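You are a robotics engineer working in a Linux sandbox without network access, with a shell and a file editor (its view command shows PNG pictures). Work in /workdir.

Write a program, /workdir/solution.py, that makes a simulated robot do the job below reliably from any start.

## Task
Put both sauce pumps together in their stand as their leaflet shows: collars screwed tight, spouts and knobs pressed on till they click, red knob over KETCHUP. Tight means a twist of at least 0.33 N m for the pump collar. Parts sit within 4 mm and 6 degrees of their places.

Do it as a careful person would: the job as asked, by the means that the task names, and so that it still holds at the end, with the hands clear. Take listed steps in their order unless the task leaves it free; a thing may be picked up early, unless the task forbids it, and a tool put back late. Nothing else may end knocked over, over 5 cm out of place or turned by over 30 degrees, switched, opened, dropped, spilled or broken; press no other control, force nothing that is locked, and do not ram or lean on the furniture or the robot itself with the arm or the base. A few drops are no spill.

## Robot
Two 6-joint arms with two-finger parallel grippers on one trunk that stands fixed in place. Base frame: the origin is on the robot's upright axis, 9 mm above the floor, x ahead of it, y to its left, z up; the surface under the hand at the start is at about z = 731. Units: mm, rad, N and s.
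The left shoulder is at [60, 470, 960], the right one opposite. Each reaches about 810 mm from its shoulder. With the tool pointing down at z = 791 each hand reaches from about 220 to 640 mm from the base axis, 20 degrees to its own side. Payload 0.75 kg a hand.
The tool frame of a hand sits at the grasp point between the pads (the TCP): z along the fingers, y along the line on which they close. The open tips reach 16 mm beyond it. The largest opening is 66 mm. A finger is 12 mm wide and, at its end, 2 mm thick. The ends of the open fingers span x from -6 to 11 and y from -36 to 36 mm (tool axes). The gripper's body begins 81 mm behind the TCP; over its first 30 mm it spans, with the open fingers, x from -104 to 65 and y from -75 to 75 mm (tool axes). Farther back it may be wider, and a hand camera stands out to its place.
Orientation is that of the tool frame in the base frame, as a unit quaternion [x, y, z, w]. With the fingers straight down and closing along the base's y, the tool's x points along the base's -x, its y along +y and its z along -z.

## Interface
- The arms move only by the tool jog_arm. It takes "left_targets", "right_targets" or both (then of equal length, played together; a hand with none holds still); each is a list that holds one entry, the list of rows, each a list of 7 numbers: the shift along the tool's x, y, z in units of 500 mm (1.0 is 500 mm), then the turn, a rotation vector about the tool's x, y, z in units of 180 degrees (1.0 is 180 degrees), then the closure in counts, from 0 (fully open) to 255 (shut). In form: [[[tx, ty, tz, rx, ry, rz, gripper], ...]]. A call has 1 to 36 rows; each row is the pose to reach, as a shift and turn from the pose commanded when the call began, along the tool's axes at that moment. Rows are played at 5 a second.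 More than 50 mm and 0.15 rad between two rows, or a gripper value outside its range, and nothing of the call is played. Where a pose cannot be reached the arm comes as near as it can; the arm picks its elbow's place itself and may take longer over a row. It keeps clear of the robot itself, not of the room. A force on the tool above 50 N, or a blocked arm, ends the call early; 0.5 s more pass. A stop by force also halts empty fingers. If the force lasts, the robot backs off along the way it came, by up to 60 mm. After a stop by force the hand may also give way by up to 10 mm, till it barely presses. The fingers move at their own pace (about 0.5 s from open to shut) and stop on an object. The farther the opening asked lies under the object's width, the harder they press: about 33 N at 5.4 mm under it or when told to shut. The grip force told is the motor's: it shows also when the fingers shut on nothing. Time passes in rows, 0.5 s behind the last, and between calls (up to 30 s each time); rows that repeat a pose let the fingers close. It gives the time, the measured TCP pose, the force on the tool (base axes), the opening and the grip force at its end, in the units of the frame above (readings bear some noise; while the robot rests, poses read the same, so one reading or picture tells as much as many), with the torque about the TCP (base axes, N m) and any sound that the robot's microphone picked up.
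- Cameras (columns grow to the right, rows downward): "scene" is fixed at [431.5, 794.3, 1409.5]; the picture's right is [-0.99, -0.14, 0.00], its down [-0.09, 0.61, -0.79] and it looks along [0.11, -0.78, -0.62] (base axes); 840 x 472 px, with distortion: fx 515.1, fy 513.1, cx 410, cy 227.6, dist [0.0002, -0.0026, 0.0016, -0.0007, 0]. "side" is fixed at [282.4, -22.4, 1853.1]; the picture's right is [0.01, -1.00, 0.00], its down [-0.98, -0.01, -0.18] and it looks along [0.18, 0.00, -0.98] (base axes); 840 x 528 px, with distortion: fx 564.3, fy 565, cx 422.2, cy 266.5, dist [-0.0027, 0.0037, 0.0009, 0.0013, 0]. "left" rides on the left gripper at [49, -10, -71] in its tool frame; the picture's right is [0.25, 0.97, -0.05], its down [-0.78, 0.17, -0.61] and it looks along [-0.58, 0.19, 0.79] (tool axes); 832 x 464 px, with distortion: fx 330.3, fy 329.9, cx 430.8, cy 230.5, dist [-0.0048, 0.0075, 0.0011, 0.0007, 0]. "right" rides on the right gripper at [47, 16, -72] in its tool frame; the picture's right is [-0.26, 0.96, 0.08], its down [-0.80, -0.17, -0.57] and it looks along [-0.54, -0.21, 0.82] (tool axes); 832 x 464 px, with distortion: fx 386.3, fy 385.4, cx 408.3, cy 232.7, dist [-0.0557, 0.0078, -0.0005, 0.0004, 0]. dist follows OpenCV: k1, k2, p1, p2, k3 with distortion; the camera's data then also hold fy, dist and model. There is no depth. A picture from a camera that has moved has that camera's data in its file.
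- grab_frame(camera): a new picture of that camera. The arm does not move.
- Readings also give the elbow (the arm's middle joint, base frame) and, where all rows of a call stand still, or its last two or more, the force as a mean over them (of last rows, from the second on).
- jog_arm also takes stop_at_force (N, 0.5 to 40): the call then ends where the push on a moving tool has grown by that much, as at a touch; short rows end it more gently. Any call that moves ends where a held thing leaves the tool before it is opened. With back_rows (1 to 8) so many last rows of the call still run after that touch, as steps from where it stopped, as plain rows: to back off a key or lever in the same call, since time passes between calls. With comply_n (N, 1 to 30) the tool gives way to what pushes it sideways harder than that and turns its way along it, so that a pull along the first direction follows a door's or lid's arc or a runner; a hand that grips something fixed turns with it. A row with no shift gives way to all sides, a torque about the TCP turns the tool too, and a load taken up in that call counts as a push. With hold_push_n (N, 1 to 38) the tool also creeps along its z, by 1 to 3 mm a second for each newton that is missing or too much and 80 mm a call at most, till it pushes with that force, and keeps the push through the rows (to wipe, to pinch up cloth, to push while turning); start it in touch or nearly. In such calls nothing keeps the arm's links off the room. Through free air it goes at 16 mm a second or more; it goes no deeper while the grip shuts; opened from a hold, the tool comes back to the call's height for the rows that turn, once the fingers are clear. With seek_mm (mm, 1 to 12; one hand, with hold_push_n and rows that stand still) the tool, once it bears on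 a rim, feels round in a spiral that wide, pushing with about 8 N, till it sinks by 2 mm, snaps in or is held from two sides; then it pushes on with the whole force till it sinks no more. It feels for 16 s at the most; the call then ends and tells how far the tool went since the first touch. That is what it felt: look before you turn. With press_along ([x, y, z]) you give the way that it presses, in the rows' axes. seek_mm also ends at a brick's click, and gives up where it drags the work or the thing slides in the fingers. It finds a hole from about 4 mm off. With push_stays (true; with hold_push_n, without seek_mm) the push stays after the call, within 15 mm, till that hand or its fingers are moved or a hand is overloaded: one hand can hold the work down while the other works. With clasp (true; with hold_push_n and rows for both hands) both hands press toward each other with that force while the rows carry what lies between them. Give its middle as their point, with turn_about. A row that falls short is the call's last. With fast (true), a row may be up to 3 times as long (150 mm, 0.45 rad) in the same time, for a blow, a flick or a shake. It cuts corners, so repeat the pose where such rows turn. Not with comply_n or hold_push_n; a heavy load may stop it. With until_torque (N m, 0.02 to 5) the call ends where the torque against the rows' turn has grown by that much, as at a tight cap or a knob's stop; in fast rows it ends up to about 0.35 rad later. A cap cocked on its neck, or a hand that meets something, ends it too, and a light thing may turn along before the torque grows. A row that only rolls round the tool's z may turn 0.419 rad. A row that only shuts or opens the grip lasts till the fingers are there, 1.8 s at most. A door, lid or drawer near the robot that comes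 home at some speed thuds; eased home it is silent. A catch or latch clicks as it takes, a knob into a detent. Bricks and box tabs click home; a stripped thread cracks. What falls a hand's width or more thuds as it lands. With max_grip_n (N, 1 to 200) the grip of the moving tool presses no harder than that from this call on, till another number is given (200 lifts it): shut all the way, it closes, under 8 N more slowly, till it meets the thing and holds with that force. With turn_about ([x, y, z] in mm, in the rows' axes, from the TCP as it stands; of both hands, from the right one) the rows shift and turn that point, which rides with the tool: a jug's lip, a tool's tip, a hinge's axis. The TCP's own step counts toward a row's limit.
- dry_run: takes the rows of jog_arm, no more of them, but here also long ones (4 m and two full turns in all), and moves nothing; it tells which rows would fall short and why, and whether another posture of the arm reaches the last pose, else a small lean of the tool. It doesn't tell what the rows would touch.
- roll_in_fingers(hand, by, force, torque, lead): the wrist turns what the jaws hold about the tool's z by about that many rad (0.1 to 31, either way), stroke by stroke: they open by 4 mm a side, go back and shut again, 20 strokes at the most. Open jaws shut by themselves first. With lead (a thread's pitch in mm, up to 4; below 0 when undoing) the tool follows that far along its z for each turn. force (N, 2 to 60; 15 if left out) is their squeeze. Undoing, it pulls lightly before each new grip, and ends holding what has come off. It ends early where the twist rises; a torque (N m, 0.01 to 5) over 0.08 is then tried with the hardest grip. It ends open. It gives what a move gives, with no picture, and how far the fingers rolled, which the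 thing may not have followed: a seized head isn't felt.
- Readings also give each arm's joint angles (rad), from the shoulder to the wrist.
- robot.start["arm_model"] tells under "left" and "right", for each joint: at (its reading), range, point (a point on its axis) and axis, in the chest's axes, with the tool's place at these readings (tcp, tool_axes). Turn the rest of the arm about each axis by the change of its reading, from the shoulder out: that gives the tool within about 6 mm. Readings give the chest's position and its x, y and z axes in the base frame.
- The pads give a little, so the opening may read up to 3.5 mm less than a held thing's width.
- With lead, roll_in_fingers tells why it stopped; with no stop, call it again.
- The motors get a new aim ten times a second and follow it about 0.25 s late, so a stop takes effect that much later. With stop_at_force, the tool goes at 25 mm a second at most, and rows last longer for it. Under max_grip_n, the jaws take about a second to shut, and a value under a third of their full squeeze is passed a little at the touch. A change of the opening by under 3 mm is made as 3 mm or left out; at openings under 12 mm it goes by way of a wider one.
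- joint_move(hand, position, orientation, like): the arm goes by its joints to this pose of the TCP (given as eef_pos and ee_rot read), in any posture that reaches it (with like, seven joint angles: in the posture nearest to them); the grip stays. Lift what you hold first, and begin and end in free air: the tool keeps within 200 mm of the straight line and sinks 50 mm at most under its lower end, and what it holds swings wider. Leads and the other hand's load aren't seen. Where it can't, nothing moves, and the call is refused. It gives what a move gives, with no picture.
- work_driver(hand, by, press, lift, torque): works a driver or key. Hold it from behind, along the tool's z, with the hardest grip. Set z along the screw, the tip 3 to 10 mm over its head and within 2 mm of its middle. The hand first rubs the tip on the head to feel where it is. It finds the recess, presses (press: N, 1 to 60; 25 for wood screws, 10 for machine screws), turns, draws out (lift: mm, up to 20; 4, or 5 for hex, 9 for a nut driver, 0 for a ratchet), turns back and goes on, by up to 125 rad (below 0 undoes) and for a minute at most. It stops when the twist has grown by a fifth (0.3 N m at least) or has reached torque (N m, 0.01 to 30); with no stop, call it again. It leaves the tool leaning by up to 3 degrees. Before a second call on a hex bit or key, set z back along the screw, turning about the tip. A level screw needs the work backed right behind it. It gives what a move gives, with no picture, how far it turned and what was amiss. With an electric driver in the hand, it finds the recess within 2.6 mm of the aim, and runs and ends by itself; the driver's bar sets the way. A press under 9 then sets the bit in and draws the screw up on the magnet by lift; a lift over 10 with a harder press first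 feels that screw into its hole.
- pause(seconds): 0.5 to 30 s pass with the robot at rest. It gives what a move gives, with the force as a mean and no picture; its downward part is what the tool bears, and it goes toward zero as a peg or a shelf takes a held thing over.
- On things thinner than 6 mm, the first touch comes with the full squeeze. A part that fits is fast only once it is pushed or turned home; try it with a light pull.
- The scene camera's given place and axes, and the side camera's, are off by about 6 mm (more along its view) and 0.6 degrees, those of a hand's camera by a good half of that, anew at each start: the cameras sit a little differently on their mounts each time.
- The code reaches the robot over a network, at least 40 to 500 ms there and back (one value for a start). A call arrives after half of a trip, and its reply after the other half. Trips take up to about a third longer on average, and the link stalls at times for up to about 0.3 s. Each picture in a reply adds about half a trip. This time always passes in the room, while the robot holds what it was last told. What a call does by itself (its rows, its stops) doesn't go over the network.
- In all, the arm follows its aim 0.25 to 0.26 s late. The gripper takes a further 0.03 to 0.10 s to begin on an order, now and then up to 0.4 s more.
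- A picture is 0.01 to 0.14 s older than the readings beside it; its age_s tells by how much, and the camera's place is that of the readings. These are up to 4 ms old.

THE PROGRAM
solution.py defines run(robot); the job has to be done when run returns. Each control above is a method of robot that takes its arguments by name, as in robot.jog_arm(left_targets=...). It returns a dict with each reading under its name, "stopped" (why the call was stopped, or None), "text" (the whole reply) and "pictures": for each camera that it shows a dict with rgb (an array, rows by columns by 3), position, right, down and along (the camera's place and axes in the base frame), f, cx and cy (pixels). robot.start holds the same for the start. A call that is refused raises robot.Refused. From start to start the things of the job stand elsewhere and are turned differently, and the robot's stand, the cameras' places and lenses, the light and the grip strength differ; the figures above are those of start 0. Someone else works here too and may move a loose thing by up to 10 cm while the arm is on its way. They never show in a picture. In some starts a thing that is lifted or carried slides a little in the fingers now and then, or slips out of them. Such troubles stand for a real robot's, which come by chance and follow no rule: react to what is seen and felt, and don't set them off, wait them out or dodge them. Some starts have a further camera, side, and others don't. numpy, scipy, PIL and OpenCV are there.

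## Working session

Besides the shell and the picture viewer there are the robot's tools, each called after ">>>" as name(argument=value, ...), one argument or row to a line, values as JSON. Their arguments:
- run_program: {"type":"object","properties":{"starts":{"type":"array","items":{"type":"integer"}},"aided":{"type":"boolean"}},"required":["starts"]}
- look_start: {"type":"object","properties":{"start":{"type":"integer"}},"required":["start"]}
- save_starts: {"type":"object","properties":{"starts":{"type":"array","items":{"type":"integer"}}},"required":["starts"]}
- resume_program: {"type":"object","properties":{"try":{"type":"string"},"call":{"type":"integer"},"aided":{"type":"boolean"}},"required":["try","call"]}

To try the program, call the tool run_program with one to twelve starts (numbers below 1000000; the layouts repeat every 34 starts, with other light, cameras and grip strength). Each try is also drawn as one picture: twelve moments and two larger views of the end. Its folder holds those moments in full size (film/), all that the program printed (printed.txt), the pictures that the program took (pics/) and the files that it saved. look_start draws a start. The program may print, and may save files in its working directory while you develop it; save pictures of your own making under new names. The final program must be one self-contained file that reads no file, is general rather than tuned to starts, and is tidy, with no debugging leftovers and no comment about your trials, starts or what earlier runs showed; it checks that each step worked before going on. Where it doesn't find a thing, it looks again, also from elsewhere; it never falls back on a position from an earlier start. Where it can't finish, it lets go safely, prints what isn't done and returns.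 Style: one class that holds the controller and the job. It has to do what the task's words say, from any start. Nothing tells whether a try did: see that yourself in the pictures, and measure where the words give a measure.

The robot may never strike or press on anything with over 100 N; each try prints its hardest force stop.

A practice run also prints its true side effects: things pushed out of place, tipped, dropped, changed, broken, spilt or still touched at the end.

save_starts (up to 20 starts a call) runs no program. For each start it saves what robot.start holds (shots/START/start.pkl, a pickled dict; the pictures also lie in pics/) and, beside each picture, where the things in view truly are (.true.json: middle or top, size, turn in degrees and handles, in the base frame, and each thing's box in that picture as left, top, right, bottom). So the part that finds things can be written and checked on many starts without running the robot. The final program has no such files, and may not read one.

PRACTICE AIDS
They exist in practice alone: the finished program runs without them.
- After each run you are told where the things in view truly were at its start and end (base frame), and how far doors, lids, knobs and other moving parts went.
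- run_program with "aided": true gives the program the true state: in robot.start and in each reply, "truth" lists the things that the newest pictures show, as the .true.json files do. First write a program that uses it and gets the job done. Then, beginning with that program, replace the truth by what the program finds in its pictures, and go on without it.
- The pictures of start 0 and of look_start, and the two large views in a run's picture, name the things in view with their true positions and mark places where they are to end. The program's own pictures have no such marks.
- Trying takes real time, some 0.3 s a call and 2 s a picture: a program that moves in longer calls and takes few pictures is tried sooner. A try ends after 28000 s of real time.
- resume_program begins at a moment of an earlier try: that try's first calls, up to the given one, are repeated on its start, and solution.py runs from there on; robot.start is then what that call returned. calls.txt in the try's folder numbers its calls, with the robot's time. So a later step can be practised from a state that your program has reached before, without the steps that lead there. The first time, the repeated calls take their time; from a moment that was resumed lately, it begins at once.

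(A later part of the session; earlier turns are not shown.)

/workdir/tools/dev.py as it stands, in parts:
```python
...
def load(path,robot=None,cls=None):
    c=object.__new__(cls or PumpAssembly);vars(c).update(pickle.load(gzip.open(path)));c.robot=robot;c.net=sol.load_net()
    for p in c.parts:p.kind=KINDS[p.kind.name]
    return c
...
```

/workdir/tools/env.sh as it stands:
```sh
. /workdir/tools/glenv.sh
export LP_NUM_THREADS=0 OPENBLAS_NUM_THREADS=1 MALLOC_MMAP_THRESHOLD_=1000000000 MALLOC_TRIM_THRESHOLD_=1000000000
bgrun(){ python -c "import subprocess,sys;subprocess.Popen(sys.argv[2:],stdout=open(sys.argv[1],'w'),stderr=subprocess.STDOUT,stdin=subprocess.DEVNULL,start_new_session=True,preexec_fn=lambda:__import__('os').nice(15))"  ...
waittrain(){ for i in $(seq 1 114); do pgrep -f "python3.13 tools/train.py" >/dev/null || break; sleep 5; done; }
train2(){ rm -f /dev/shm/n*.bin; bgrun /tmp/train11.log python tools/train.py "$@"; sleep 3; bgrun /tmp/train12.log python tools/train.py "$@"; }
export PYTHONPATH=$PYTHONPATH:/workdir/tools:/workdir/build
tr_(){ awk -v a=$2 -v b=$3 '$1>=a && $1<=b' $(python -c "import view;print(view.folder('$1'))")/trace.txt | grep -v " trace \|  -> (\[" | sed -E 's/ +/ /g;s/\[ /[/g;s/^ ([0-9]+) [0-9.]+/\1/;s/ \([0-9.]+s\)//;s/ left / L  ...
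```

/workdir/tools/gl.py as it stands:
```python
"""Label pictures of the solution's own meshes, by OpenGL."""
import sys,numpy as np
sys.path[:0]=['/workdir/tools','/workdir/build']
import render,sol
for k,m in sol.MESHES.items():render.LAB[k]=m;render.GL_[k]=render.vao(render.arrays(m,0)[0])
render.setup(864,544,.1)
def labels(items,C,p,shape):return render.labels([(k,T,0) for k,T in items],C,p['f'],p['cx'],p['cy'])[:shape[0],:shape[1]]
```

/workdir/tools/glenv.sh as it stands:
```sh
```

```bash
cd /workdir && cat tools/leaf.py; ls v | head -50; cat tools/truth.py; cat tools/tdry.py; cat tools/tplan.py; cat tools/view.py
```

```text
import sys; sys.path.insert(0,'tools')
from crops import *
scenes,dim=pickle.load(open('v/scenes6.pkl','rb'));S=shapes(dim);sift=cv2.SIFT_create();bf=cv2.BFMatcher()
def und(p,u):return cv2.undistortPoints(np.array(u,'f')[None],np.array([[p['f'],0,p['cx']],[0,p['fy'],p['cy']],[0,0,1]]),np.array(p['dist']))[:,0]
rng=np.random.default_rng(0)
for sc in scenes:
    K=[sift.detectAndCompute(v.pic['rgb'],(~v.fm).astype('u1')) for v in sc.views];P=[]
    for i in range(len(K)):
        for j in range(i):
            a,b=sc.views[i],sc.views[j]
            if a.hand!=b.hand or np.linalg.norm(a.C[:3,3]-b.C[:3,3])<50 or min(len(K[i][0]),len(K[j][0]))<60:continue
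            m=[x for x,y in bf.knnMatch(K[i][1],K[j][1],k=2) if x.distance<.65*y.distance]
            if len(m)<8:continue
            u=und(a.pic,[K[i][0][x.queryIdx].pt for x in m]);w=und(b.pic,[K[j][0][x.trainIdx].pt for x in m])
            X=cv2.triangulatePoints(inv(a.C)[:3],inv(b.C)[:3],u.T,w.T).T;X=X[:,:3]/X[:,3:];c=app(inv(a.C),X);P+=list(app(inv(sc.B),X[np.linalg.norm(c[:,:2]/c[:,2:]-u,axis=1)<.003])/sc.s)
    P=np.array(P);P=P[(P[:,0]>140)&(P[:,0]<400)&(P[:,2]>0)];sc.pl={}
    for sg in(1,-1):
        Q=P[P[:,1]*sg>0];A=np.c_[Q[:,1:],np.ones(len(Q))]
        best=max((np.abs(A@np.linalg.lstsq(A[k],Q[k,0])[0]-Q[:,0])<2 for k in rng.integers(len(Q),size=(300,3))),key=np.sum)
        c=np.linalg.lstsq(A[best],Q[best,0])[0];print(sc.start,sg,c.round(3),best.sum(),len(Q),Q[best].min(0).round(),Q[best].max(0).round());sc.pl[sg]=c
sc=scenes[0];out=[]
ims=[(v.pic['rgb'],v.fm) for s in scenes for v in s.views]
for st in(10,17,23):
    L=pickle.load(open(f'runs/010_start{st}/log.pkl','rb'))
    for h in SIDE:
        E=[e for e in L if e['cam']==h];fm=np.percentile([e['pic']['rgb'].max(2) for e in E],75,axis=0)<105;fm=cv2.dilate(fm.astype('u1'),np.ones((9,9)))>0
        ims+=[(e['pic']['rgb'],fm) for e in E]
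K=[sift.detectAndCompute(a,(~m).astype('u1')) for a,m in ims]
for sg in(1,-1):
    y,t=np.meshgrid(np.linspace(520,-40,1232) if sg>0 else np.linspace(40,-520,1232),np.linspace(390,-30,924));c=sc.pl[sg];z=t/np.hypot(1,c[1])
    X=app(scaled(sc.B,sc.s),np.stack([c[0]*y+c[1]*z+c[2],y,z],-1));acc=0;ws=1e-30
    for v in sc.views:
        uv=proj(v.pic,v.C,X).clip(-9,9999).astype('f');d=X-v.C[:3,3];n=np.linalg.norm(d,axis=2);w=cv2.remap((~v.fm).astype('f'),uv,None,0)*(d@v.C[:3,2]/n>.55)*(100/n)**12;acc=acc+cv2.remap(v.pic['rgb'],uv,None,2)*w[...,None];ws=ws+w
    ref=(acc/ws[...,None]).astype('u1')
    for it in range(3):
        k0,d0=sift.detectAndCompute(ref,None);st=[];sw=[]
        for (a,fm),(k,d) in zip(ims,K):
            if len(k)<50:continue
            m=[x for x,y in bf.knnMatch(d,d0,k=2) if x.distance<.75*y.distance]
            if len(m)<30:continue
            u=np.float32([k[x.queryIdx].pt for x in m]);H,ok=cv2.findHomography(u,np.float32([k0[x.trainIdx].pt for x in m]),cv2.RANSAC,3)
            if H is None or ok.sum()<30:continue
            if len({x.trainIdx for x,o in zip(m,ok[:,0]) if o})<28 or not .3<np.linalg.det(H/(H[2]@np.r_[u[ok[:,0]>0].mean(0),1]))<30:continue
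            hull=cv2.fillConvexPoly(np.zeros(fm.shape,'u1'),cv2.convexHull(u[ok[:,0]>0].astype('i')),1)*~fm
            paper=np.percentile(a[hull>0],70,axis=0);w=np.exp(-cv2.distanceTransform(1-hull,2,3)/20)*~fm/abs(np.linalg.det(H/(H[2]@np.r_[u[ok[:,0]>0].mean(0),1])))
            st.append(cv2.warpPerspective((a*([205,205,195]/paper)).clip(0,255).astype('u1'),H,(1232,924),flags=2));sw.append(cv2.warpPerspective(w.astype('f'),H,(1232,924),flags=0))
        sw=np.array(sw);o=np.argsort(-sw,0)[:3];T=np.take_along_axis(np.array(st),o[...,None],0);w=np.take_along_axis(sw,o,0);ref=np.where((w[2]>w[0]*.05)[...,None],np.median(T,0),T[0]).astype('u1')
    out.append(ref)
np.save('data/leaf_raw.npy',out);sheet([o[...,::-1] for o in out],'v/a.png',2,.75)
a.png
b.png
fviews.pkl
fviews2.pkl
kerr.pkl
scenes.pkl
scenes1.pkl
scenes2.pkl
scenes3.pkl
scenes4.pkl
scenes5.pkl
scenes6.pkl
top0.png
top1.png
top2.png
top3.png
top4.png
"""python tools/truth.py RUN name[,name] [from to]: changes of the true poses"""
import sys,view,numpy as np
d=view.folder(sys.argv[1]);names=sys.argv[2].split(',');a,b=map(int,(sys.argv[3:]+[0,9999][len(sys.argv[3:]):]));last={}
for n,name,k,r in view.items_of(d+'/calls.pkl'):
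    now={}
    for t in r.get('truth') or []:
        if any(x in t['name'] for x in names):
            v=np.r_[t['centre'],t['yaw'],t['tilt']].astype(int);seen=last.get(t['name'],[]);same=[w for w in seen if np.abs(v-w)[:2].max()<2 and v[2]==w[2] and np.abs(v-w)[3:].max()<3];now.setdefault(t['name'],[]).append(same[0] if same else v)
            if not same and a<=n<=b:print(n,t['name'].split()[-1][:4]*(len(names)>1),*v[:3],f'y{v[3]} t{v[4]}',end=' | ')
    for x,v in now.items():last[x]=(v+last.get(x,[]))[:2]
print()
import dev,tplan,time,sys,view
from dev import *
def scene(n):
    k=view.items_of(f'boot/shots_{n}/looks.pkl')[-1]
    c=PumpAssembly(Record(start=pickle.load(open(f'/workdir/shots/{n}/start.pkl','rb'))));st=[f for f in k['frames'] if f[0]=='stand'][0];c.stand.T=st[1];c.offsets[0]=np.log(st[2])
    for kind in KINDS.values():
        fs=[f for f in k['frames'] if f[0]==kind.name]
        for i,_ in enumerate(kind.bays):
            part=c.add_frame(c.stand,c.in_frame(c.stand,fs[i][1]) if i<len(fs) else pose(at=(-230,len(c.parts)*60%500-250,-8))@kind.rests[0],np.zeros(6),kind.name);part.kind,part.bay=kind,None;c.parts.append(part);c.lay(part,1)
    return c
if __name__=='__main__':
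  for r in sys.argv[1:]:
    c=load(sorted(glob.glob(f'{view.folder(r)}/state_*put_in.pkl'))[0]) if '_' in r else scene(r)
    for p in c.parts:
        if not p.known:p.known=True;p.T=pose(at=(-220,0,-8))
    print(r,c.stand.T[:2,3].round(),' '.join(f'{o[0]}{o[1]:+}:{o[2]}{"*" if len(o)>3 and o[3] is True else ""}' for o in tplan.dry(c,len(sys.argv)==2) if len(o)<4 or o[2]=='FAIL' or o[2]>14 or o[3]),flush=True)
import sys,pickle,time,numpy as np
sys.path[:0]=['/workdir/tools','/workdir/build'];import sol
from sol import *
np.set_printoptions(precision=1,suppress=True,linewidth=150)
sol.load_net=lambda:None
def desc(T):z=T[:3,2];return f'tilt {np.degrees(np.arccos(-z[2])):.0f} az {np.degrees(np.arctan2(z[1],z[0])):.0f}'
def dry(c,verbose=True):
    out=[]
    for kind in KINDS.values():
        for bay in sorted(kind.bays,key=lambda bay:bay*c.stand.T[1,3]):
            if (kind.name,bay) in c.seated:continue
            ps=[p for p in c.parts if p.kind is kind and p.bay is None and p.known]
            if not ps:out.append((kind.name,bay,'missing'));continue
            part=max(ps,key=lambda p:p.T[1,3]*bay) if kind.name!='knob' or not hasattr(ps[0],'red') else max(ps,key=lambda p:p.red*bay)
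            for attempt in range(5):
                t=time.process_time();goal=c.seat_of(kind,bay,kind.drop);p=c.plan(part,goal,4+2*attempt);t=time.process_time()-t
                if not np.isfinite(p.cost):out.append((kind.name,bay,'FAIL',part.T[:3,3].round()));verbose and print(out[-1]);break
                g=c.grips_of(kind)[[p.grip]];o=kind.openings[[p.grip]];c0,T0=c.holds(p.arm,part,c.pose_of(part)[None],g,o,35);c1,T1=c.holds(p.arm,part,(goal if p.spot is None else p.spot)[None],g,o,kind.mouth-kind.drop+14 if p.spot is None else 30)
                if attempt==0:out.append((kind.name,bay,round(p.cost,1),p.spot is not None))
                if verbose:print(f'{kind.name:8}{bay:2} {p.arm.hand:5} cost {p.cost:5.1f} {t:4.1f}s open {o[0]:.0f} from {c.pose_of(part)[:3,3]} ({c0[0,0]:.1f} {desc(T0[0,0])}) to {"goal" if p.spot is None else p.spot[:3,3]} ({c1[0,0]:.1f} {desc(T1[0,0])})',flush=True)
                if p.spot is None:break
                part.T=c.in_frame(c.stand,p.spot)
            part.parent=c.host_of(kind,bay);part.T=pose(at=kind.seat*[1,bay,1]);part.bay=bay;c.seated[kind.name,bay]=part
            if kind.name=='collar':
                try:w=c.widest_swing(part);out.append(('sw',bay,f'{w.arm.hand[0]}{desc(w.grip).split()[1]}/{(w.first-w.last)/DEG:.0f}'))
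                except RuntimeError:out.append(('sw',bay,'FAIL'))
    return out
"""python tools/view.py RUN N[:cam][,N..] [zoom=part#|held|shape] [mode=o|r|l] [cols=3] [r=60] [px=400]"""
import sys,glob,pickle,numpy as np,cv2
sys.path[:0]=['/workdir/tools','/workdir/build']
from sol import *
from sheet import sheet
PAL=np.random.default_rng(3).integers(40,255,(256,3)).astype('u1');PAL[0]=0;PAL[1]=(30,70,30);PAL[3]=70;PAL[255]=0
def items_of(path):
    out=[]
    with open(path,'rb') as f:
        while 1:
            try:out.append(pickle.load(f))
            except Exception:return out
def folder(r):return r if '/' in r else glob.glob(f'/workdir/runs/{r}')[0] if glob.glob(f'/workdir/runs/{r}') else sorted(glob.glob(f'/workdir/runs/{r.replace("_","_start")}' if '_' in r else f'/workdir/runs/{r}_*')+glob.glob(f'/workdir/runs/{r.replace("_","_start")}_*'))[0]
def undist(bgr,p):
    real,ideal=(np.array([[p['f'],0,p['cx']],[0,fy,p['cy']],[0,0,1]]) for fy in(p.get('fy',p['f']),p['f']))
    return cv2.remap(bgr,*cv2.initUndistortRectifyMap(real,np.array(p.get('dist',np.zeros(5)),float),None,ideal,bgr.shape[1::-1],cv2.CV_32FC1),cv2.INTER_CUBIC,borderMode=cv2.BORDER_REPLICATE)
INDEX={}
def file_of(d,k):
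    if d not in INDEX:
        import json;INDEX[d]={}
        for f in sorted(glob.glob(d+'/pics/*.json')):
            if '.true' not in f:j=json.load(open(f));INDEX[d].setdefault((tuple(j['position']),tuple(j['along']),j.get('age_s')),f[:-4]+'png')
    p=k['pic'];return INDEX[d].get((tuple(map(float,p['position'])),tuple(map(float,p['along'])),p.get('age_s')),f"{d}/pics/{k['n']:03}_{k['name']}.png")
def image(d,k):return undist(cv2.imread(file_of(d,k)),k['pic'])
def draw(bgr,k,mode='o',zoom=None,r=60,px=400):
    p=k['pic'];Ci=inverse(k['C']);f=p['f'];cen=np.array([p['cx'],p['cy']]);h,w=bgr.shape[:2];ang=np.arctan2(p['right'][2],-p['down'][2])
    if mode=='l':bgr=PAL[k['labels'] if k['labels'].ndim==2 and k['labels'].shape[1]>1 else cv2.imdecode(k['labels'],0)]
    A=np.eye(3)[:2];size=(w,h)
    if k['name'] in HANDS and abs(ang)>np.pi/2:A=np.array([[-1.,0,w-1],[0,-1,h-1]])
    if zoom is not None:
        if zoom=='tips':P=apply(Ci@min(k['tools'].values(),key=lambda t:np.abs(apply(Ci@t[0],TIPS)[:2]).sum()/max(apply(Ci@t[0],TIPS)[2],1))[0],TIPS)
        elif ',' in zoom:P=apply(Ci,np.array(eval(zoom),float))
        else:
            g=[x for x in k['frames'] if x[0]!='finger' and(zoom=='held' and x[5] or str(x[4])==zoom or x[0]==zoom)]
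            P=min((apply(scaled(Ci@x[1],x[2]),MESHES[x[0]].middle) for x in g),key=lambda P:norm(P[:2])+1e3*(P[2]<0)) if g else np.array([0,0,100.])
        m=P[:2]/P[2]*f+cen;s=px/2/(r*f/P[2]);A=cv2.getRotationMatrix2D(tuple(m),np.degrees(ang),s);A[:,2]+=px/2-m;size=(px,px)
    im=cv2.warpAffine(bgr,A,size,flags=cv2.INTER_NEAREST if mode=='l' else cv2.INTER_CUBIC)
    if mode!='r':
        e=outline([(MESHES[x[0]],scaled(Ci@x[1],x[2])) for x in k['frames']],f,3 if zoom is None else 5/s);uv=(e.P[:,:2]/e.P[:,2:]*f+cen)@A[:,:2].T+A[:,2]
        for (u,v),i in zip(uv,e.item):
            if 0<=u<size[0]-1 and 0<=v<size[1]-1:im[round(v):round(v)+1+(zoom is not None),round(u):round(u)+1+(zoom is not None)]=(255,255,255) if mode=='l' else (255,0,255) if k['frames'][i][0] in KINDS else (0,255,255)
    return im
if __name__=='__main__':
    d=folder(sys.argv[1]);K=items_of(d+'/looks.pkl');o=dict(a.split('=') for a in sys.argv[3:]);ims=[];lab=[]
    for t in sys.argv[2].split(','):
        n,_,cam=t.partition(':');a,_,b=n.partition('-')
        for k in K:
            if int(a)<=k['n']<=int(b or a) and k['name'].startswith(cam):
                for m in o.get('mode','o'):ims.append(draw(image(d,k),k,m,o.get('zoom'),float(o.get('r',60)),int(o.get('px',400))));lab.append(f"{k['n']} {k['name']}")
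    sheet(ims,'/workdir/v/a.png',min(len(ims),int(o.get('cols',4 if 'zoom' in o else 2))),float(o.get('scale',1)),labels=lab)
```

View /workdir/start0/pics/000_scene.png

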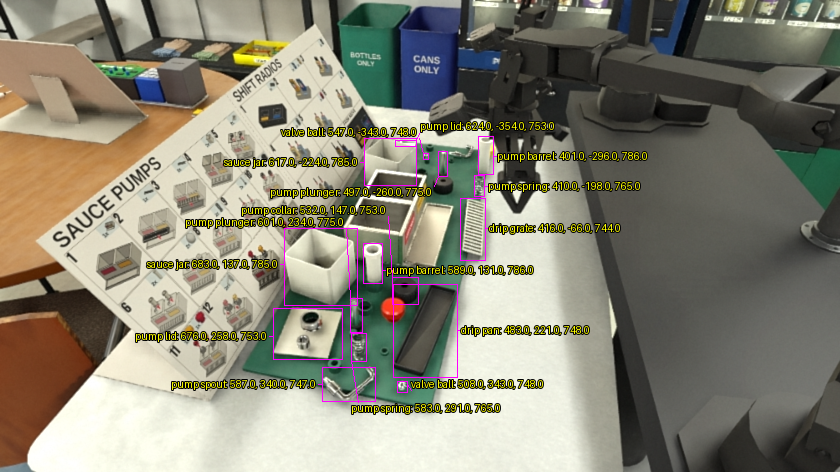

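```bash
cd /workdir && . tools/env.sh && python -c "
import numpy as np,cv2
a=np.load('data/leaf_raw.npy');print(a.shape)
cv2.imwrite('v/a.png',a[0][...,::-1]);cv2.imwrite('v/b.png',a[1][...,::-1])"
```

```text
(2, 924, 1232, 3)
```

View /workdir/v/a.png

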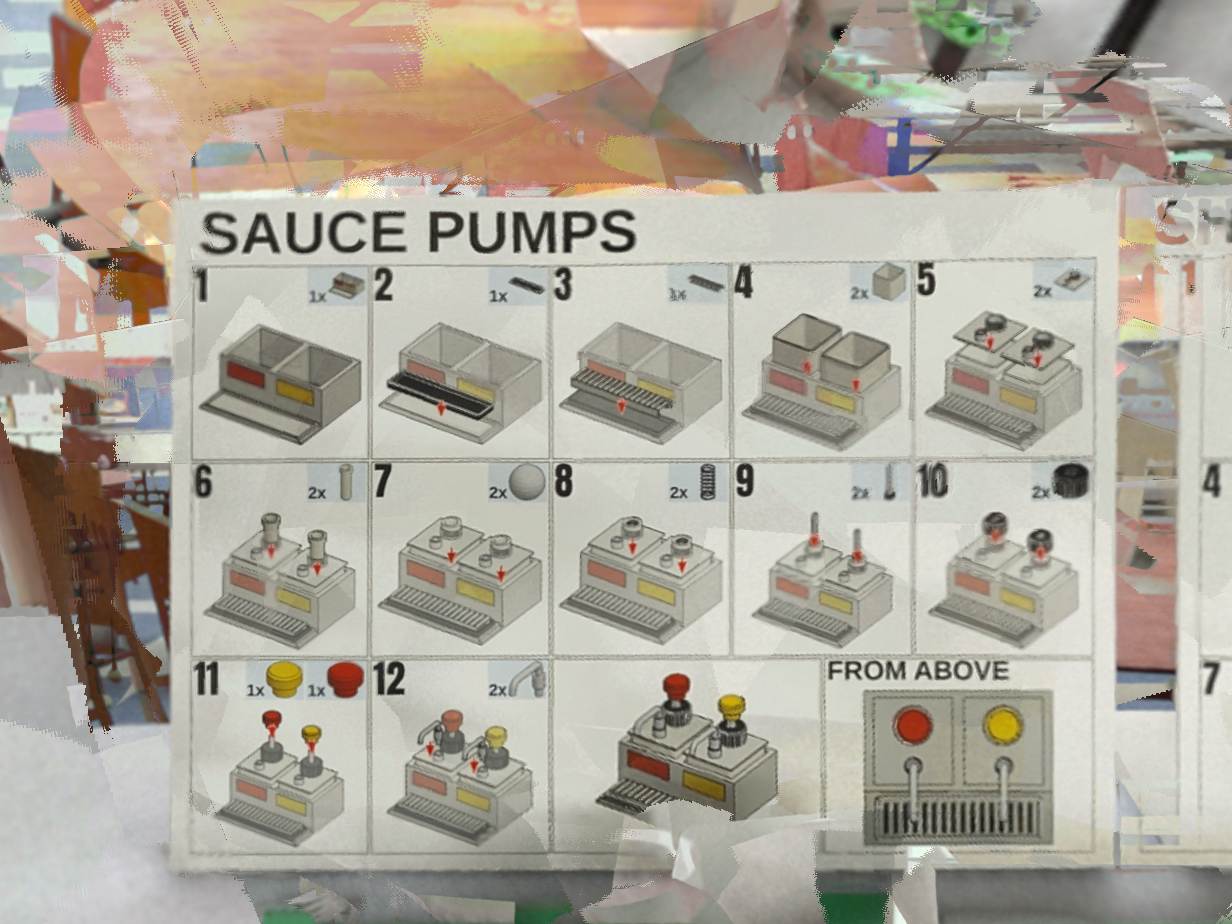

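```bash
cd /workdir && . tools/env.sh && python -c "
import numpy as np,cv2
a=np.load('data/leaf_raw.npy')[0][...,::-1]
A=cv2.resize(a[660:850,580:800],None,fx=4,fy=4,interpolation=cv2.INTER_CUBIC)
B=cv2.resize(a[485:675,900:1120],None,fx=4,fy=4,interpolation=cv2.INTER_CUBIC)
cv2.imwrite('v/a.png',np.hstack([A,B]))"
```

```text
(no output)
```

View /workdir/v/a.png

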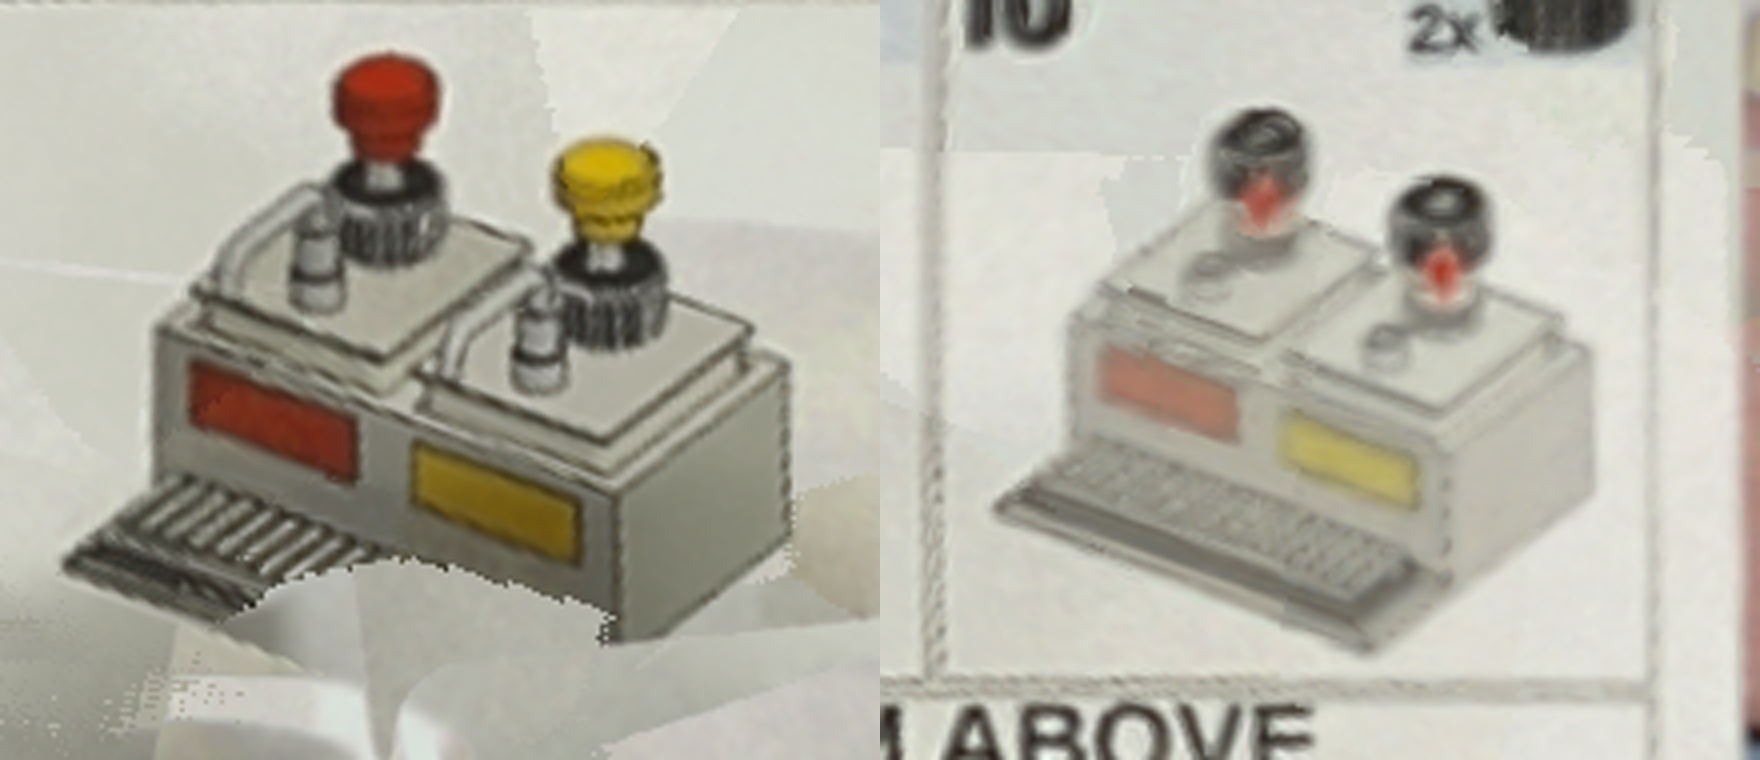

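```bash
cd /workdir && . tools/env.sh; cat tools/label.py; cat tools/train.py; ls data data/real | head -70; du -sh data runs; df -h . | tail -1
```

```text
"""python tools/label.py NET FOLDER... : looks.pkl -> data/real/*.npy (rgb+label, upright) and *.idx"""
import sys,os,pickle,glob,numpy as np,cv2
sys.path[:0]=['/workdir/tools','/workdir/build']
import gl,train,view
from sol import *
from sheet import sheet
W=train.views(np.load(f'/workdir/data/{sys.argv[1]}.npy'));os.makedirs('/workdir/data/real',exist_ok=True);rng=np.random.default_rng(0)
def grow(m,r):return cv2.distanceTransform((~m).astype('u1'),cv2.DIST_L2,3)<=r
DARK=[L.pan,L.pan_in,L.collar,L.collar_top,L.collar_in,L.piston,L.well,L.neck_in,L.socket_in,L.bore,L.grate,L.jar_in]
CHROME=[L.tube,L.hub,L.plug,L.rod,L.neck,L.socket,L.ball,L.spring,L.spring_end,L.socket_in,L.piston,L.grate_side]
def make(bgr,k):
    p,C=k['pic'],k['C'];sh=bgr.shape[:2];hand=k['name'] in HANDS;rgb=np.ascontiguousarray(bgr[...,::-1]);qt=round(np.arctan2(p['right'][2],-p['down'][2])/(90*DEG))
    z=np.rot90(train.logits(W,np.ascontiguousarray(np.rot90(rgb,qt))),-qt);z=cv2.resize(np.ascontiguousarray(z),sh[::-1]);net=z.argmax(2)
    items=[(f[0],scaled(f[1],f[2])) for f in k['frames'] if f[0]!='leaflets'];lab=gl.labels(items,C,p,sh);arms=[]
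    for h,(T,w,q) in k['tools'].items():
        up,fo,_,_=links(np.array([60.,470*SIDE[h],960]),q)
        if h!=k['name']:arms+=[('palm',T),('forearm',fo),('upper arm',up),('cam',T@pose(at=(55,0,-75)))]
    arm=gl.labels(items+arms,C,p,sh)==L.robot;near=grow(arm,45 if hand else 16)
    if hand:near[:,:170]=near[:,-170:]=1
    s=cv2.GaussianBlur(rgb,(0,0),1.2).astype('f');grey=(np.ptp(s,axis=2)<10+.22*s.max(2))&(s.max(2)<135);own=np.take_along_axis(z,lab[...,None].astype(int),2)[...,0];d=z[...,L.robot]-own
    out=lab.copy();green=(s[...,1]>s[...,0]*1.1+2);ground=(lab==L.mat)|(lab==L.holder);dark=np.isin(lab,DARK);body=grow(arm&(lab!=L.robot),45 if hand else 16);free=(lab!=L.robot)&(body|~grow(lab==L.robot,2.5))
    out[free&body&grey&(lab>L.robot)&(net!=lab)&(arm|(d>-3))]=255
    if not k.get('complete'):out[grow(grow(~grow(~(ground&~green),1.5),1.5),3)&(lab<=L.holder)]=255
    out[free&body&ground&~green]=255
    out[free&(near|(lab==0))&grey&~green&(d>np.where(lab==0,0,np.where(dark,4,1)))&(body|~dark)]=L.robot
    out[free&arm&grey&~green&~dark&((lab<=L.holder)|(d>-2))]=L.robot
    out[(lab==0)&grey&((~grow(lab==L.robot,12)&~(arm&(out==L.robot)))|(d>0)&~arm)]=254
    out[~free&(lab>0)&(lab!=L.robot)&grow((out==L.robot)&free,3)]=255
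    stand=[f for f in k['frames'] if f[0]=='stand'][0];Cs=inverse(stand[1])@C;yy,xx=np.mgrid[:sh[0],:sh[1]];ray=np.dstack([(xx-p['cx'])/p['f'],(yy-p['cy'])/p['f'],xx*0+1])@Cs[:3,:3].T
    t=-Cs[2,3]/np.minimum(ray[...,2],-.01);land=Cs[:2,3]+ray[...,:2]*t[...,None];table=(np.abs(land+(70,0))<(220,490)).all(2)
    if k.get('missing'):
        ls=sum((list(KINDS[m].labels)+CHROME*(m in('spout','plunger','spring','ball','grate')) for m in k['missing']),[]);out[grow(np.isin(net,ls)&table&~grow(lab>L.robot,3),5 if hand else 3)&(lab<=L.holder)]=255
    for f in k.get('doubt',[]):
        P=apply(inverse(C)@scaled(f[1],f[2]),MESHES[f[0]].middle)
        m=gl.labels([(f[0],scaled(f[1],f[2]))],C,p,sh)>0;out[grow(m,min(8*p['f']/max(P[2],50),40))&(out!=L.robot)]=255
    return np.ascontiguousarray(np.rot90(np.dstack([rgb,out]),qt)),np.rot90(net,qt)
def centres(lab,net):
    lab=lab*(lab!=254)
    imp=cv2.LUT(lab,train.IMP);k=np.ones((3,3),'u1');hi=cv2.dilate(lab,k);b=((hi!=cv2.erode(lab,k))&(hi<255))*cv2.dilate(imp,k)**2+((net!=lab)&(lab<255)&((net>3)|(lab>3)))*np.float32(.06)
    w=cv2.GaussianBlur(cv2.resize(b.astype('f'),None,fx=.125,fy=.125,interpolation=cv2.INTER_AREA),(0,0),5).astype(float)+.008;j=rng.choice(w.size,96,p=(w/w.sum()).ravel());return (np.c_[j%w.shape[1],j//w.shape[1]]*8+4).astype('i2'),w.mean()
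if __name__=='__main__':
  for d in sys.argv[2:]:
    K=view.items_of(d+('/clean.pkl' if os.path.exists(d+'/clean.pkl') else '/looks.pkl'));name=os.path.basename(d.rstrip('/'));idx=[]
    for f in glob.glob(f'/workdir/data/real/{name}-*.npy'):os.remove(f)
    for k in K:
        q,due=k['quality']
        if due>30 and q<(.33 if k['n']==0 else .25):continue
        a,net=make(view.image(d,k),k);c,w=centres(np.ascontiguousarray(a[...,3]),net);f=f"/workdir/data/real/{name}-{k['n']}-{k['name']}.npy";np.save(f,a);idx.append((f,c,w*k.get('weight',1)))
    pickle.dump(idx,open(f'/workdir/data/real/{name}.idx','wb'));print(name,len(idx),'of',len(K),end='; ',flush=True)
"""python tools/train.py NAME STEPS LR REALSHARE [INIT] ; start several for more cores (shared weights)."""
import sys,os,glob,time,pickle,numpy as np,cv2
from scipy.linalg.blas import sgemm
from scipy.sparse import csr_matrix
sys.path.insert(0,'/workdir/src');from a_geom import LABELS,L
cv2.setNumThreads(1)
CH=[32,48,64,64,64];K=len(LABELS)
SH=[(48,32),(288,32)]
for a,b in zip(CH,CH[1:]):SH+=[(4*a,b),(9*b,b),(9*b,b)]
for a,b in zip(CH[::-1],CH[-2::-1]):SH+=[(a,b),(9*b,b)]
SH+=[(32,K)];NP=sum((a+1)*b for a,b in SH)
def views(f):
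    o=0;W=[]
    for a,b in SH:m=f[o:o+(a+1)*b].reshape(a+1,b);W.append((m[:-1],m[-1]));o+=m.size
    return W
def edge0(y):y[0]=0;y[-1]=0;y[:,0]=0;y[:,-1]=0;return y
def pad(x):y=np.empty((x.shape[0]+2,x.shape[1]+2,x.shape[2]),'f');y[1:-1,1:-1]=x;return edge0(y)
def conv(x,W,y):
    h,w,c=x.shape;X=x.reshape(-1,c);Yf=y.reshape(h*w,-1)[w+1:-w-1];B=990000//(c*c)//16*16;Wt=[k.T for k in W.reshape(9,c,-1)]
    for o in range(0,len(Yf),B):
        t=Yf[o:o+B].T;n=t.shape[1]
        for k in range(9):s=o+k//3*w+k%3;sgemm(1.,Wt[k],X[s:s+n].T,1.,t,0,0,1)
    return edge0(y)
def convb(x,W,g,G,dx):
    h,w,c=x.shape;X=x.reshape(-1,c);gf=g.reshape(h*w,-1)[w+1:-w-1];B=990000//(c*c)//16*16;Gt=[k.T for k in G[0].reshape(9,c,-1)]
    for o in range(0,len(gf),B):
        t=gf[o:o+B].T;n=t.shape[1]
        for k in range(9):s=o+k//3*w+k%3;sgemm(1.,t,X[s:s+n].T,1.,Gt[k],0,1,1)
    G[1][:]+=np.ones(len(gf),'f')@gf
    return conv(g,np.ascontiguousarray(W.reshape(9,c,-1)[::-1].transpose(0,2,1)),dx)
def full(x,b):y=np.empty_like(x);y.reshape(len(x),-1)[:]=np.tile(b,x.shape[1]);return y
def relu(x):return np.maximum(x,0,out=x)
MIX=np.array([[1.4,8,0],[1.4,-8,-8],[1.4,0,8]],'f')
def prep(rgb):return cv2.transform(cv2.LUT(rgb,(np.sqrt(np.arange(256)/255)-.62).astype('f')),MIX.T)
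def upb(g):
    """adjoint of bilinear doubling; g is padded"""
    g=g.copy();g[0]=g[1];g[-1]=g[-2];g[:,0]=g[:,1];g[:,-1]=g[:,-2];a=g[1:-2:2]+g[2:-1:2];a*=3;a+=g[:-3:2];a+=g[3::2];b=a[:,1:-2:2]+a[:,2:-1:2];b*=3;b+=a[:,:-3:2];b+=a[:,3::2];b*=1/16;return b
def forward(W,rgb):
    x=pad(prep(rgb));h,w=rgb.shape[0]//2,rgb.shape[1]//2
    c0=np.lib.stride_tricks.as_strided(x,(h,w,4,12),(x.strides[0]*2,24,x.strides[0],4)).reshape(-1,48);a0=pad(relu(c0@W[0][0]+W[0][1]).reshape(h,w,-1));e=[relu(conv(a0,W[1][0],full(a0,W[1][1])))];D=[];Up=[];i=2
    for l in range(4):
        h//=2;w//=2;c=e[-1][1:-1,1:-1].reshape(h,2,w,-1).transpose(0,2,1,3).reshape(h*w,-1);a=pad(relu(c@W[i][0]+W[i][1]).reshape(h,w,-1));b=relu(conv(a,W[i+1][0],full(a,W[i+1][1])));e.append(relu(conv(b,W[i+2][0],a+W[i+2][1])));D.append((c,a,b));i+=3
    x=e[4]
    for l in(3,2,1,0):
        c=x[1:-1,1:-1].reshape(h*w,-1);a=e[l].copy();a[1:-1,1:-1]+=cv2.resize((c@W[i][0]+W[i][1]).reshape(h,w,-1),(2*w,2*h));relu(a);h*=2;w*=2;x=conv(a,W[i+1][0],a+W[i+1][1])
        if l:relu(x)
        Up.append((c,a,x));i+=2
    return x,(c0,a0,e,D,Up)
def backward(W,G,g,tape):
    c0,a0,e,D,Up=tape;i=len(W)-1;ge=[]
    def lin(i,c,g):G[i][0][:]+=c.T@g;G[i][1][:]+=np.ones(len(g),'f')@g
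    for l in range(4):
        i-=2;c,a,x=Up[3-l]
        if l:g*=x>0
        g=convb(a,W[i+1][0],g,G[i+1],g.copy());g*=a>0;ge.append(g);u=upb(g);uf=u.reshape(len(c),-1);lin(i,c,uf);g=pad((uf@W[i][0].T).reshape(*u.shape[:2],-1))
    for l in(3,2,1,0):
        i-=3;c,a,b=D[l];g*=e[l+1]>0;gb=convb(b,W[i+2][0],g,G[i+2],np.zeros_like(b));gb*=b>0;g=convb(a,W[i+1][0],gb,G[i+1],g);g*=a>0;h,w=a.shape[0]-2,a.shape[1]-2;gf=g[1:-1,1:-1].reshape(h*w,-1);lin(i,c,gf)
        g=ge[l];g[1:-1,1:-1]+=(gf@W[i][0].T).reshape(h,w,2,-1).transpose(0,2,1,3).reshape(2*h,2*w,-1)
    g*=e[0]>0;g=convb(a0,W[1][0],g,G[1],np.zeros_like(a0));g*=a0>0;lin(0,c0,g[1:-1,1:-1].reshape(len(c0),-1))
def logits(W,rgb):
    h,w=rgb.shape[:2];x=forward(W,np.pad(rgb,((0,-h%32),(0,-w%32),(0,0)),'edge'))[0][1:h//2+1,1:w//2+1];return x@W[-1][0]+W[-1][1]
IMP=np.ones(256,'f')*1.6;IMP[[L.room,L.mat,L.robot]]=.45;IMP[[L.holder,L.wall,L.well,L.ketchup,L.mustard]]=.9;IMP[[L.ball,L.socket,L.socket_in,L.plug,L.piston,L.rod,L.collar_in,L.stem,L.hub,L.bore,L.spring_end,L.flange]]=2.6
def augment(rgb,r,m=1):
    U,G=r.uniform,r.normal;v=(np.arange(256)[:,None]/255)*np.exp(G(0,.035,3)+G(0,.03)*np.array([1,-1,1])+np.clip(G(0,.15),-.45,.25));k=U(.7,.95);v=np.where(v>k,k+(1-k)*np.tanh((v-k)/(1-k)),v)**np.exp(G(0,.1));b=U(-.04,.04)
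    x=cv2.LUT(rgb,((v*(U(.94,1)-b)+b)*255).astype('f')[:,None]);s=U(.8,1.2);x=cv2.transform(x,np.eye(3)*s+(1-s)/3);t=.3+.85*U(0,1)**(1/m**2);x=cv2.GaussianBlur(x,(0,0),t)
    o=r.integers(0,256,2);n=NOISE[r.integers(3)][o[0]:o[0]+x.shape[0],o[1]:o[1]+x.shape[1]];x=cv2.scaleAdd(n,U(0,2.1)**2*m,x)
    if r.random()<.7*m:a=U(0,m);x=cv2.addWeighted(x,1+a,cv2.GaussianBlur(x,(0,0),U(.9,1.6)),-a,0)
    return cv2.convertScaleAbs(relu(x))
def sample(lab,r,n=3072):
    k=np.ones((3,3),'u1');hi=cv2.dilate(lab,k);imp=cv2.LUT(lab,IMP);b=((hi!=cv2.erode(lab,k))&(hi<255))*cv2.dilate(imp,k)**1.3
    s=cv2.resize(b+imp**2*.012,None,fx=.25,fy=.25,interpolation=cv2.INTER_AREA);w=cv2.GaussianBlur(s,(0,0),.7)+cv2.GaussianBlur(s,(0,0),3)*.4+.008;c=np.cumsum(w.ravel());j=np.searchsorted(c,(np.arange(n)+r.random())/(n+1)*c[-1])
    y=j//w.shape[1]*4+r.integers(0,4,n);x=j%w.shape[1]*4+r.integers(0,4,n);ok=lab[y,x]<255;return y[ok],x[ok],min(1.6,(w.mean()/.12)**.6)
def one(W,G,rgb,lab,r):
    y,x,wt=sample(lab*(lab!=254),r)
    if len(y)<50:return 0,0
    f,tape=forward(W,rgb);h,w,c=f.shape;fy=np.clip(y/2+.75,1,h-2.001);fx=np.clip(x/2+.75,1,w-2.001);iy,ix=fy.astype(int),fx.astype(int);fy-=iy;fx-=ix;i=iy*w+ix;n=len(i)
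    S=csr_matrix((np.c_[(1-fy)*(1-fx),(1-fy)*fx,fy*(1-fx),fy*fx].astype('f').ravel(),np.c_[i,i+1,i+w,i+w+1].ravel(),np.arange(n+1)*4),(n,h*w));p=S@f.reshape(-1,c);z=p@W[-1][0]+W[-1][1];z-=z.max(1)[:,None];np.maximum(z,-22,out=z);np.exp(z,out=z);z/=z.sum(1)[:,None];t=lab[y,x];t=np.where(t==254,L.robot*(z[:,L.robot]>z[:,0]),t);pt=z[np.arange(n),t]
    if G is not None:
        z-=.0002/K;z[np.arange(n),t]-=.9998;z*=np.float32(wt/3072);G[-1][0][:]+=p.T@z;G[-1][1][:]+=z.sum(0);backward(W,G,edge0((S.T@(z@W[-1][0].T)).reshape(h,w,c)),tape)
    return -np.log(pt).mean()*wt,wt
def ortho(M):
    M=M/(np.linalg.norm(M)+1e-12)
    for _ in range(5):A=M.T@M;M=3.4445*M+M@(-4.775*A+2.0315*A@A)
    return M
def quantise(f,step=.2):
    o=f.copy();ints=[];scales=[]
    for w,b in views(o):
        s=np.float16(np.sqrt((w**2).mean(0))*step*min(1,(w.size/30000)**.5)*(1.15 if w.size>3e4 else .9)+1e-4);s=np.maximum(s,np.float16(np.abs(w).max(0)/120));q=np.round(w/s);w[:]=q*s;b[:]=np.float16(b);ints.append(q.astype('i1'));scales+=[s,np.float16(b)]
    return o,ints,scales
_n=np.random.default_rng(0).normal(0,1,(680,680,4)).astype('f');_n=_n[...,:3]*.6+_n[...,3:]*.8;NOISE=[_n,cv2.GaussianBlur(_n,(0,0),.55)*1.7,cv2.GaussianBlur(_n,(0,0),.9)*2.4]
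def fetch(fs,r):
    with open(fs[r.integers(len(fs))],'rb') as f:n=(os.fstat(f.fileno()).st_size-128)//262144;a=np.frombuffer(os.pread(f.fileno(),262144,128+262144*int(r.integers(n))),'u1').reshape(256,256,4)
    if r.random()<.5:a=a[:,::-1]
    if r.random()<.04:a=np.rot90(a,r.integers(4))
    return augment(np.ascontiguousarray(a[...,:3]),r),np.ascontiguousarray(a[...,3])
def index():
    I=sum((pickle.load(open(f,'rb')) for f in glob.glob('/workdir/data/real/*.idx')),[]);w=np.array([i[2] for i in I])**.7;return I,np.cumsum(w/max(w.sum(),1e-9))
def fetch_real(ix,r):
    f,cs,_=ix[0][np.searchsorted(ix[1],r.random()*.99999)]
    try:a=np.load(f,mmap_mode='r')
    except Exception:return fetch_real(ix,r)
    H,Wd=a.shape[:2];h,w=[(256,256),(256,256),(224,320),(320,416)][r.integers(4)];c=cs[r.integers(len(cs))]+r.normal(0,25,2);u=r.random()
    if u<.45:
        x,y=np.clip(c-[w/2,h/2],0,[Wd-w,H-h]).astype(int);a=a[y:y+h,x:x+w];rgb,lab=a[...,:3],a[...,3]
    else:
        s=np.exp(r.normal(0,.16));c=np.clip(c,np.array([w,h])*.42/s,[Wd-w*.42/s,H-h*.42/s]);A=cv2.getRotationMatrix2D(tuple(c),r.normal(0,14),s);A[:,2]+=np.array([w,h])/2-c
        rgb=cv2.warpAffine(a,A,(w,h),flags=cv2.INTER_CUBIC,borderMode=cv2.BORDER_REPLICATE)[...,:3];lab=cv2.warpAffine(a,A,(w,h),flags=cv2.INTER_NEAREST,borderValue=(255,)*4)[...,3]
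    if r.random()<.5:rgb,lab=rgb[:,::-1],lab[:,::-1]
    if r.random()<.02+.4*f.endswith('side.npy'):k=r.integers(4);rgb,lab=np.rot90(rgb,k),np.rot90(lab,k)
    return augment(np.ascontiguousarray(rgb),r,.6),np.ascontiguousarray(lab)
if __name__=='__main__':
    name,steps,lr,share=sys.argv[1],int(sys.argv[2]),float(sys.argv[3]),float(sys.argv[4]);r=np.random.default_rng();path=f'/dev/shm/{name}.bin';new=not os.path.exists(path);M=np.asarray(np.memmap(path,'f','w+' if new else 'r+',shape=(3*NP+1,)));P,M1,M2=M[:-1].reshape(3,-1)
    if new:
        for k,(w,b) in enumerate(views(P)):w[:]=r.normal(0,(2/len(w))**.5*(.4 if k in(4,7,10,13) or k>13 else 1),w.shape)
        if len(sys.argv)>5:P[:]=np.load(sys.argv[5])
    acc=np.zeros((2,2));t0=time.time();done=0
    while M[-1]<steps:
        if done%50==0:fs=[glob.glob('/workdir/data/syn_*.npy'),index()]
        u=M[-1]/steps;g=np.zeros(NP,'f');G=views(g);W=views(quantise(P)[0] if share and u>.85 else P.copy())
        for b in range(8):k=int(r.random()<share);acc[k]+=one(W,G,*(fetch,fetch_real)[k](fs[k],r),r)
        n=np.linalg.norm(g)
        if not np.isfinite(n):continue
        g/=n;M[-1]+=1;s=int(M[-1]);e=np.float32(lr*min(s/150,1,(1-u)/.7+.003));M1*=.92;M1+=.08*g;M2*=.995;M2+=.005*g*g+1e-20;ad=views(M1/(np.sqrt(M2/np.float32(1-.995**s))+1e-7))
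        for k,((w,b),(m,_),(a,ab)) in enumerate(zip(views(P),views(M1*.92+.08*g),ad)):
            w*=1-e*.03;w-=e*(a*1.5 if k==len(SH)-1 else ortho(m)*np.float32(3.2*max(1,w.shape[1]/len(w))**.5));b-=e*ab
        done+=1
        if done%250==0:print(s,(acc[:,0]/(acc[:,1]+1e-9)).round(4),round(time.time()-t0),flush=True);acc*=0;np.save(f'/workdir/data/{name}.npy',P)
    np.save(f'/workdir/data/{name}.npy',P)
data:
leaf_raw.npy
n1.npy
n2.npy
pano_raw.npy
real
syn_11_0.npy
syn_11_1.npy
syn_11_10.npy
syn_11_11.npy
syn_11_12.npy
syn_11_13.npy
syn_11_14.npy
syn_11_15.npy
syn_11_16.npy
syn_11_2.npy
syn_11_3.npy
syn_11_4.npy
syn_11_5.npy
syn_11_6.npy
syn_11_7.npy
syn_11_8.npy
syn_11_9.npy
syn_12_0.npy
syn_12_1.npy
syn_12_10.npy
syn_12_11.npy
syn_12_12.npy
syn_12_13.npy
syn_12_14.npy
syn_12_15.npy
syn_12_16.npy
syn_12_2.npy
syn_12_3.npy
syn_12_4.npy
syn_12_5.npy
syn_12_6.npy
syn_12_7.npy
syn_12_8.npy
syn_12_9.npy

data/real:
runs_006_start3-0-left.npy
runs_006_start3-0-right.npy
runs_006_start3-0-scene.npy
runs_006_start3-0-side.npy
runs_006_start3-10-left.npy
runs_006_start3-100-right.npy
runs_006_start3-103-right.npy
runs_006_start3-105-right.npy
runs_006_start3-108-right.npy
runs_006_start3-110-right.npy
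runs_006_start3-113-right.npy
runs_006_start3-115-right.npy
runs_006_start3-117-right.npy
runs_006_start3-119-right.npy
runs_006_start3-12-left.npy
runs_006_start3-122-right.npy
runs_006_start3-124-right.npy
runs_006_start3-126-right.npy
runs_006_start3-129-right.npy
runs_006_start3-131-right.npy
runs_006_start3-133-right.npy
runs_006_start3-136-right.npy
runs_006_start3-138-right.npy
runs_006_start3-140-right.npy
runs_006_start3-145-right.npy
runs_006_start3-147-right.npy
runs_006_start3-15-left.npy
runs_006_start3-150-right.npy
9.2G	data
2.0G	runs
/dev/vda        252G   15G   67G  18% /
```

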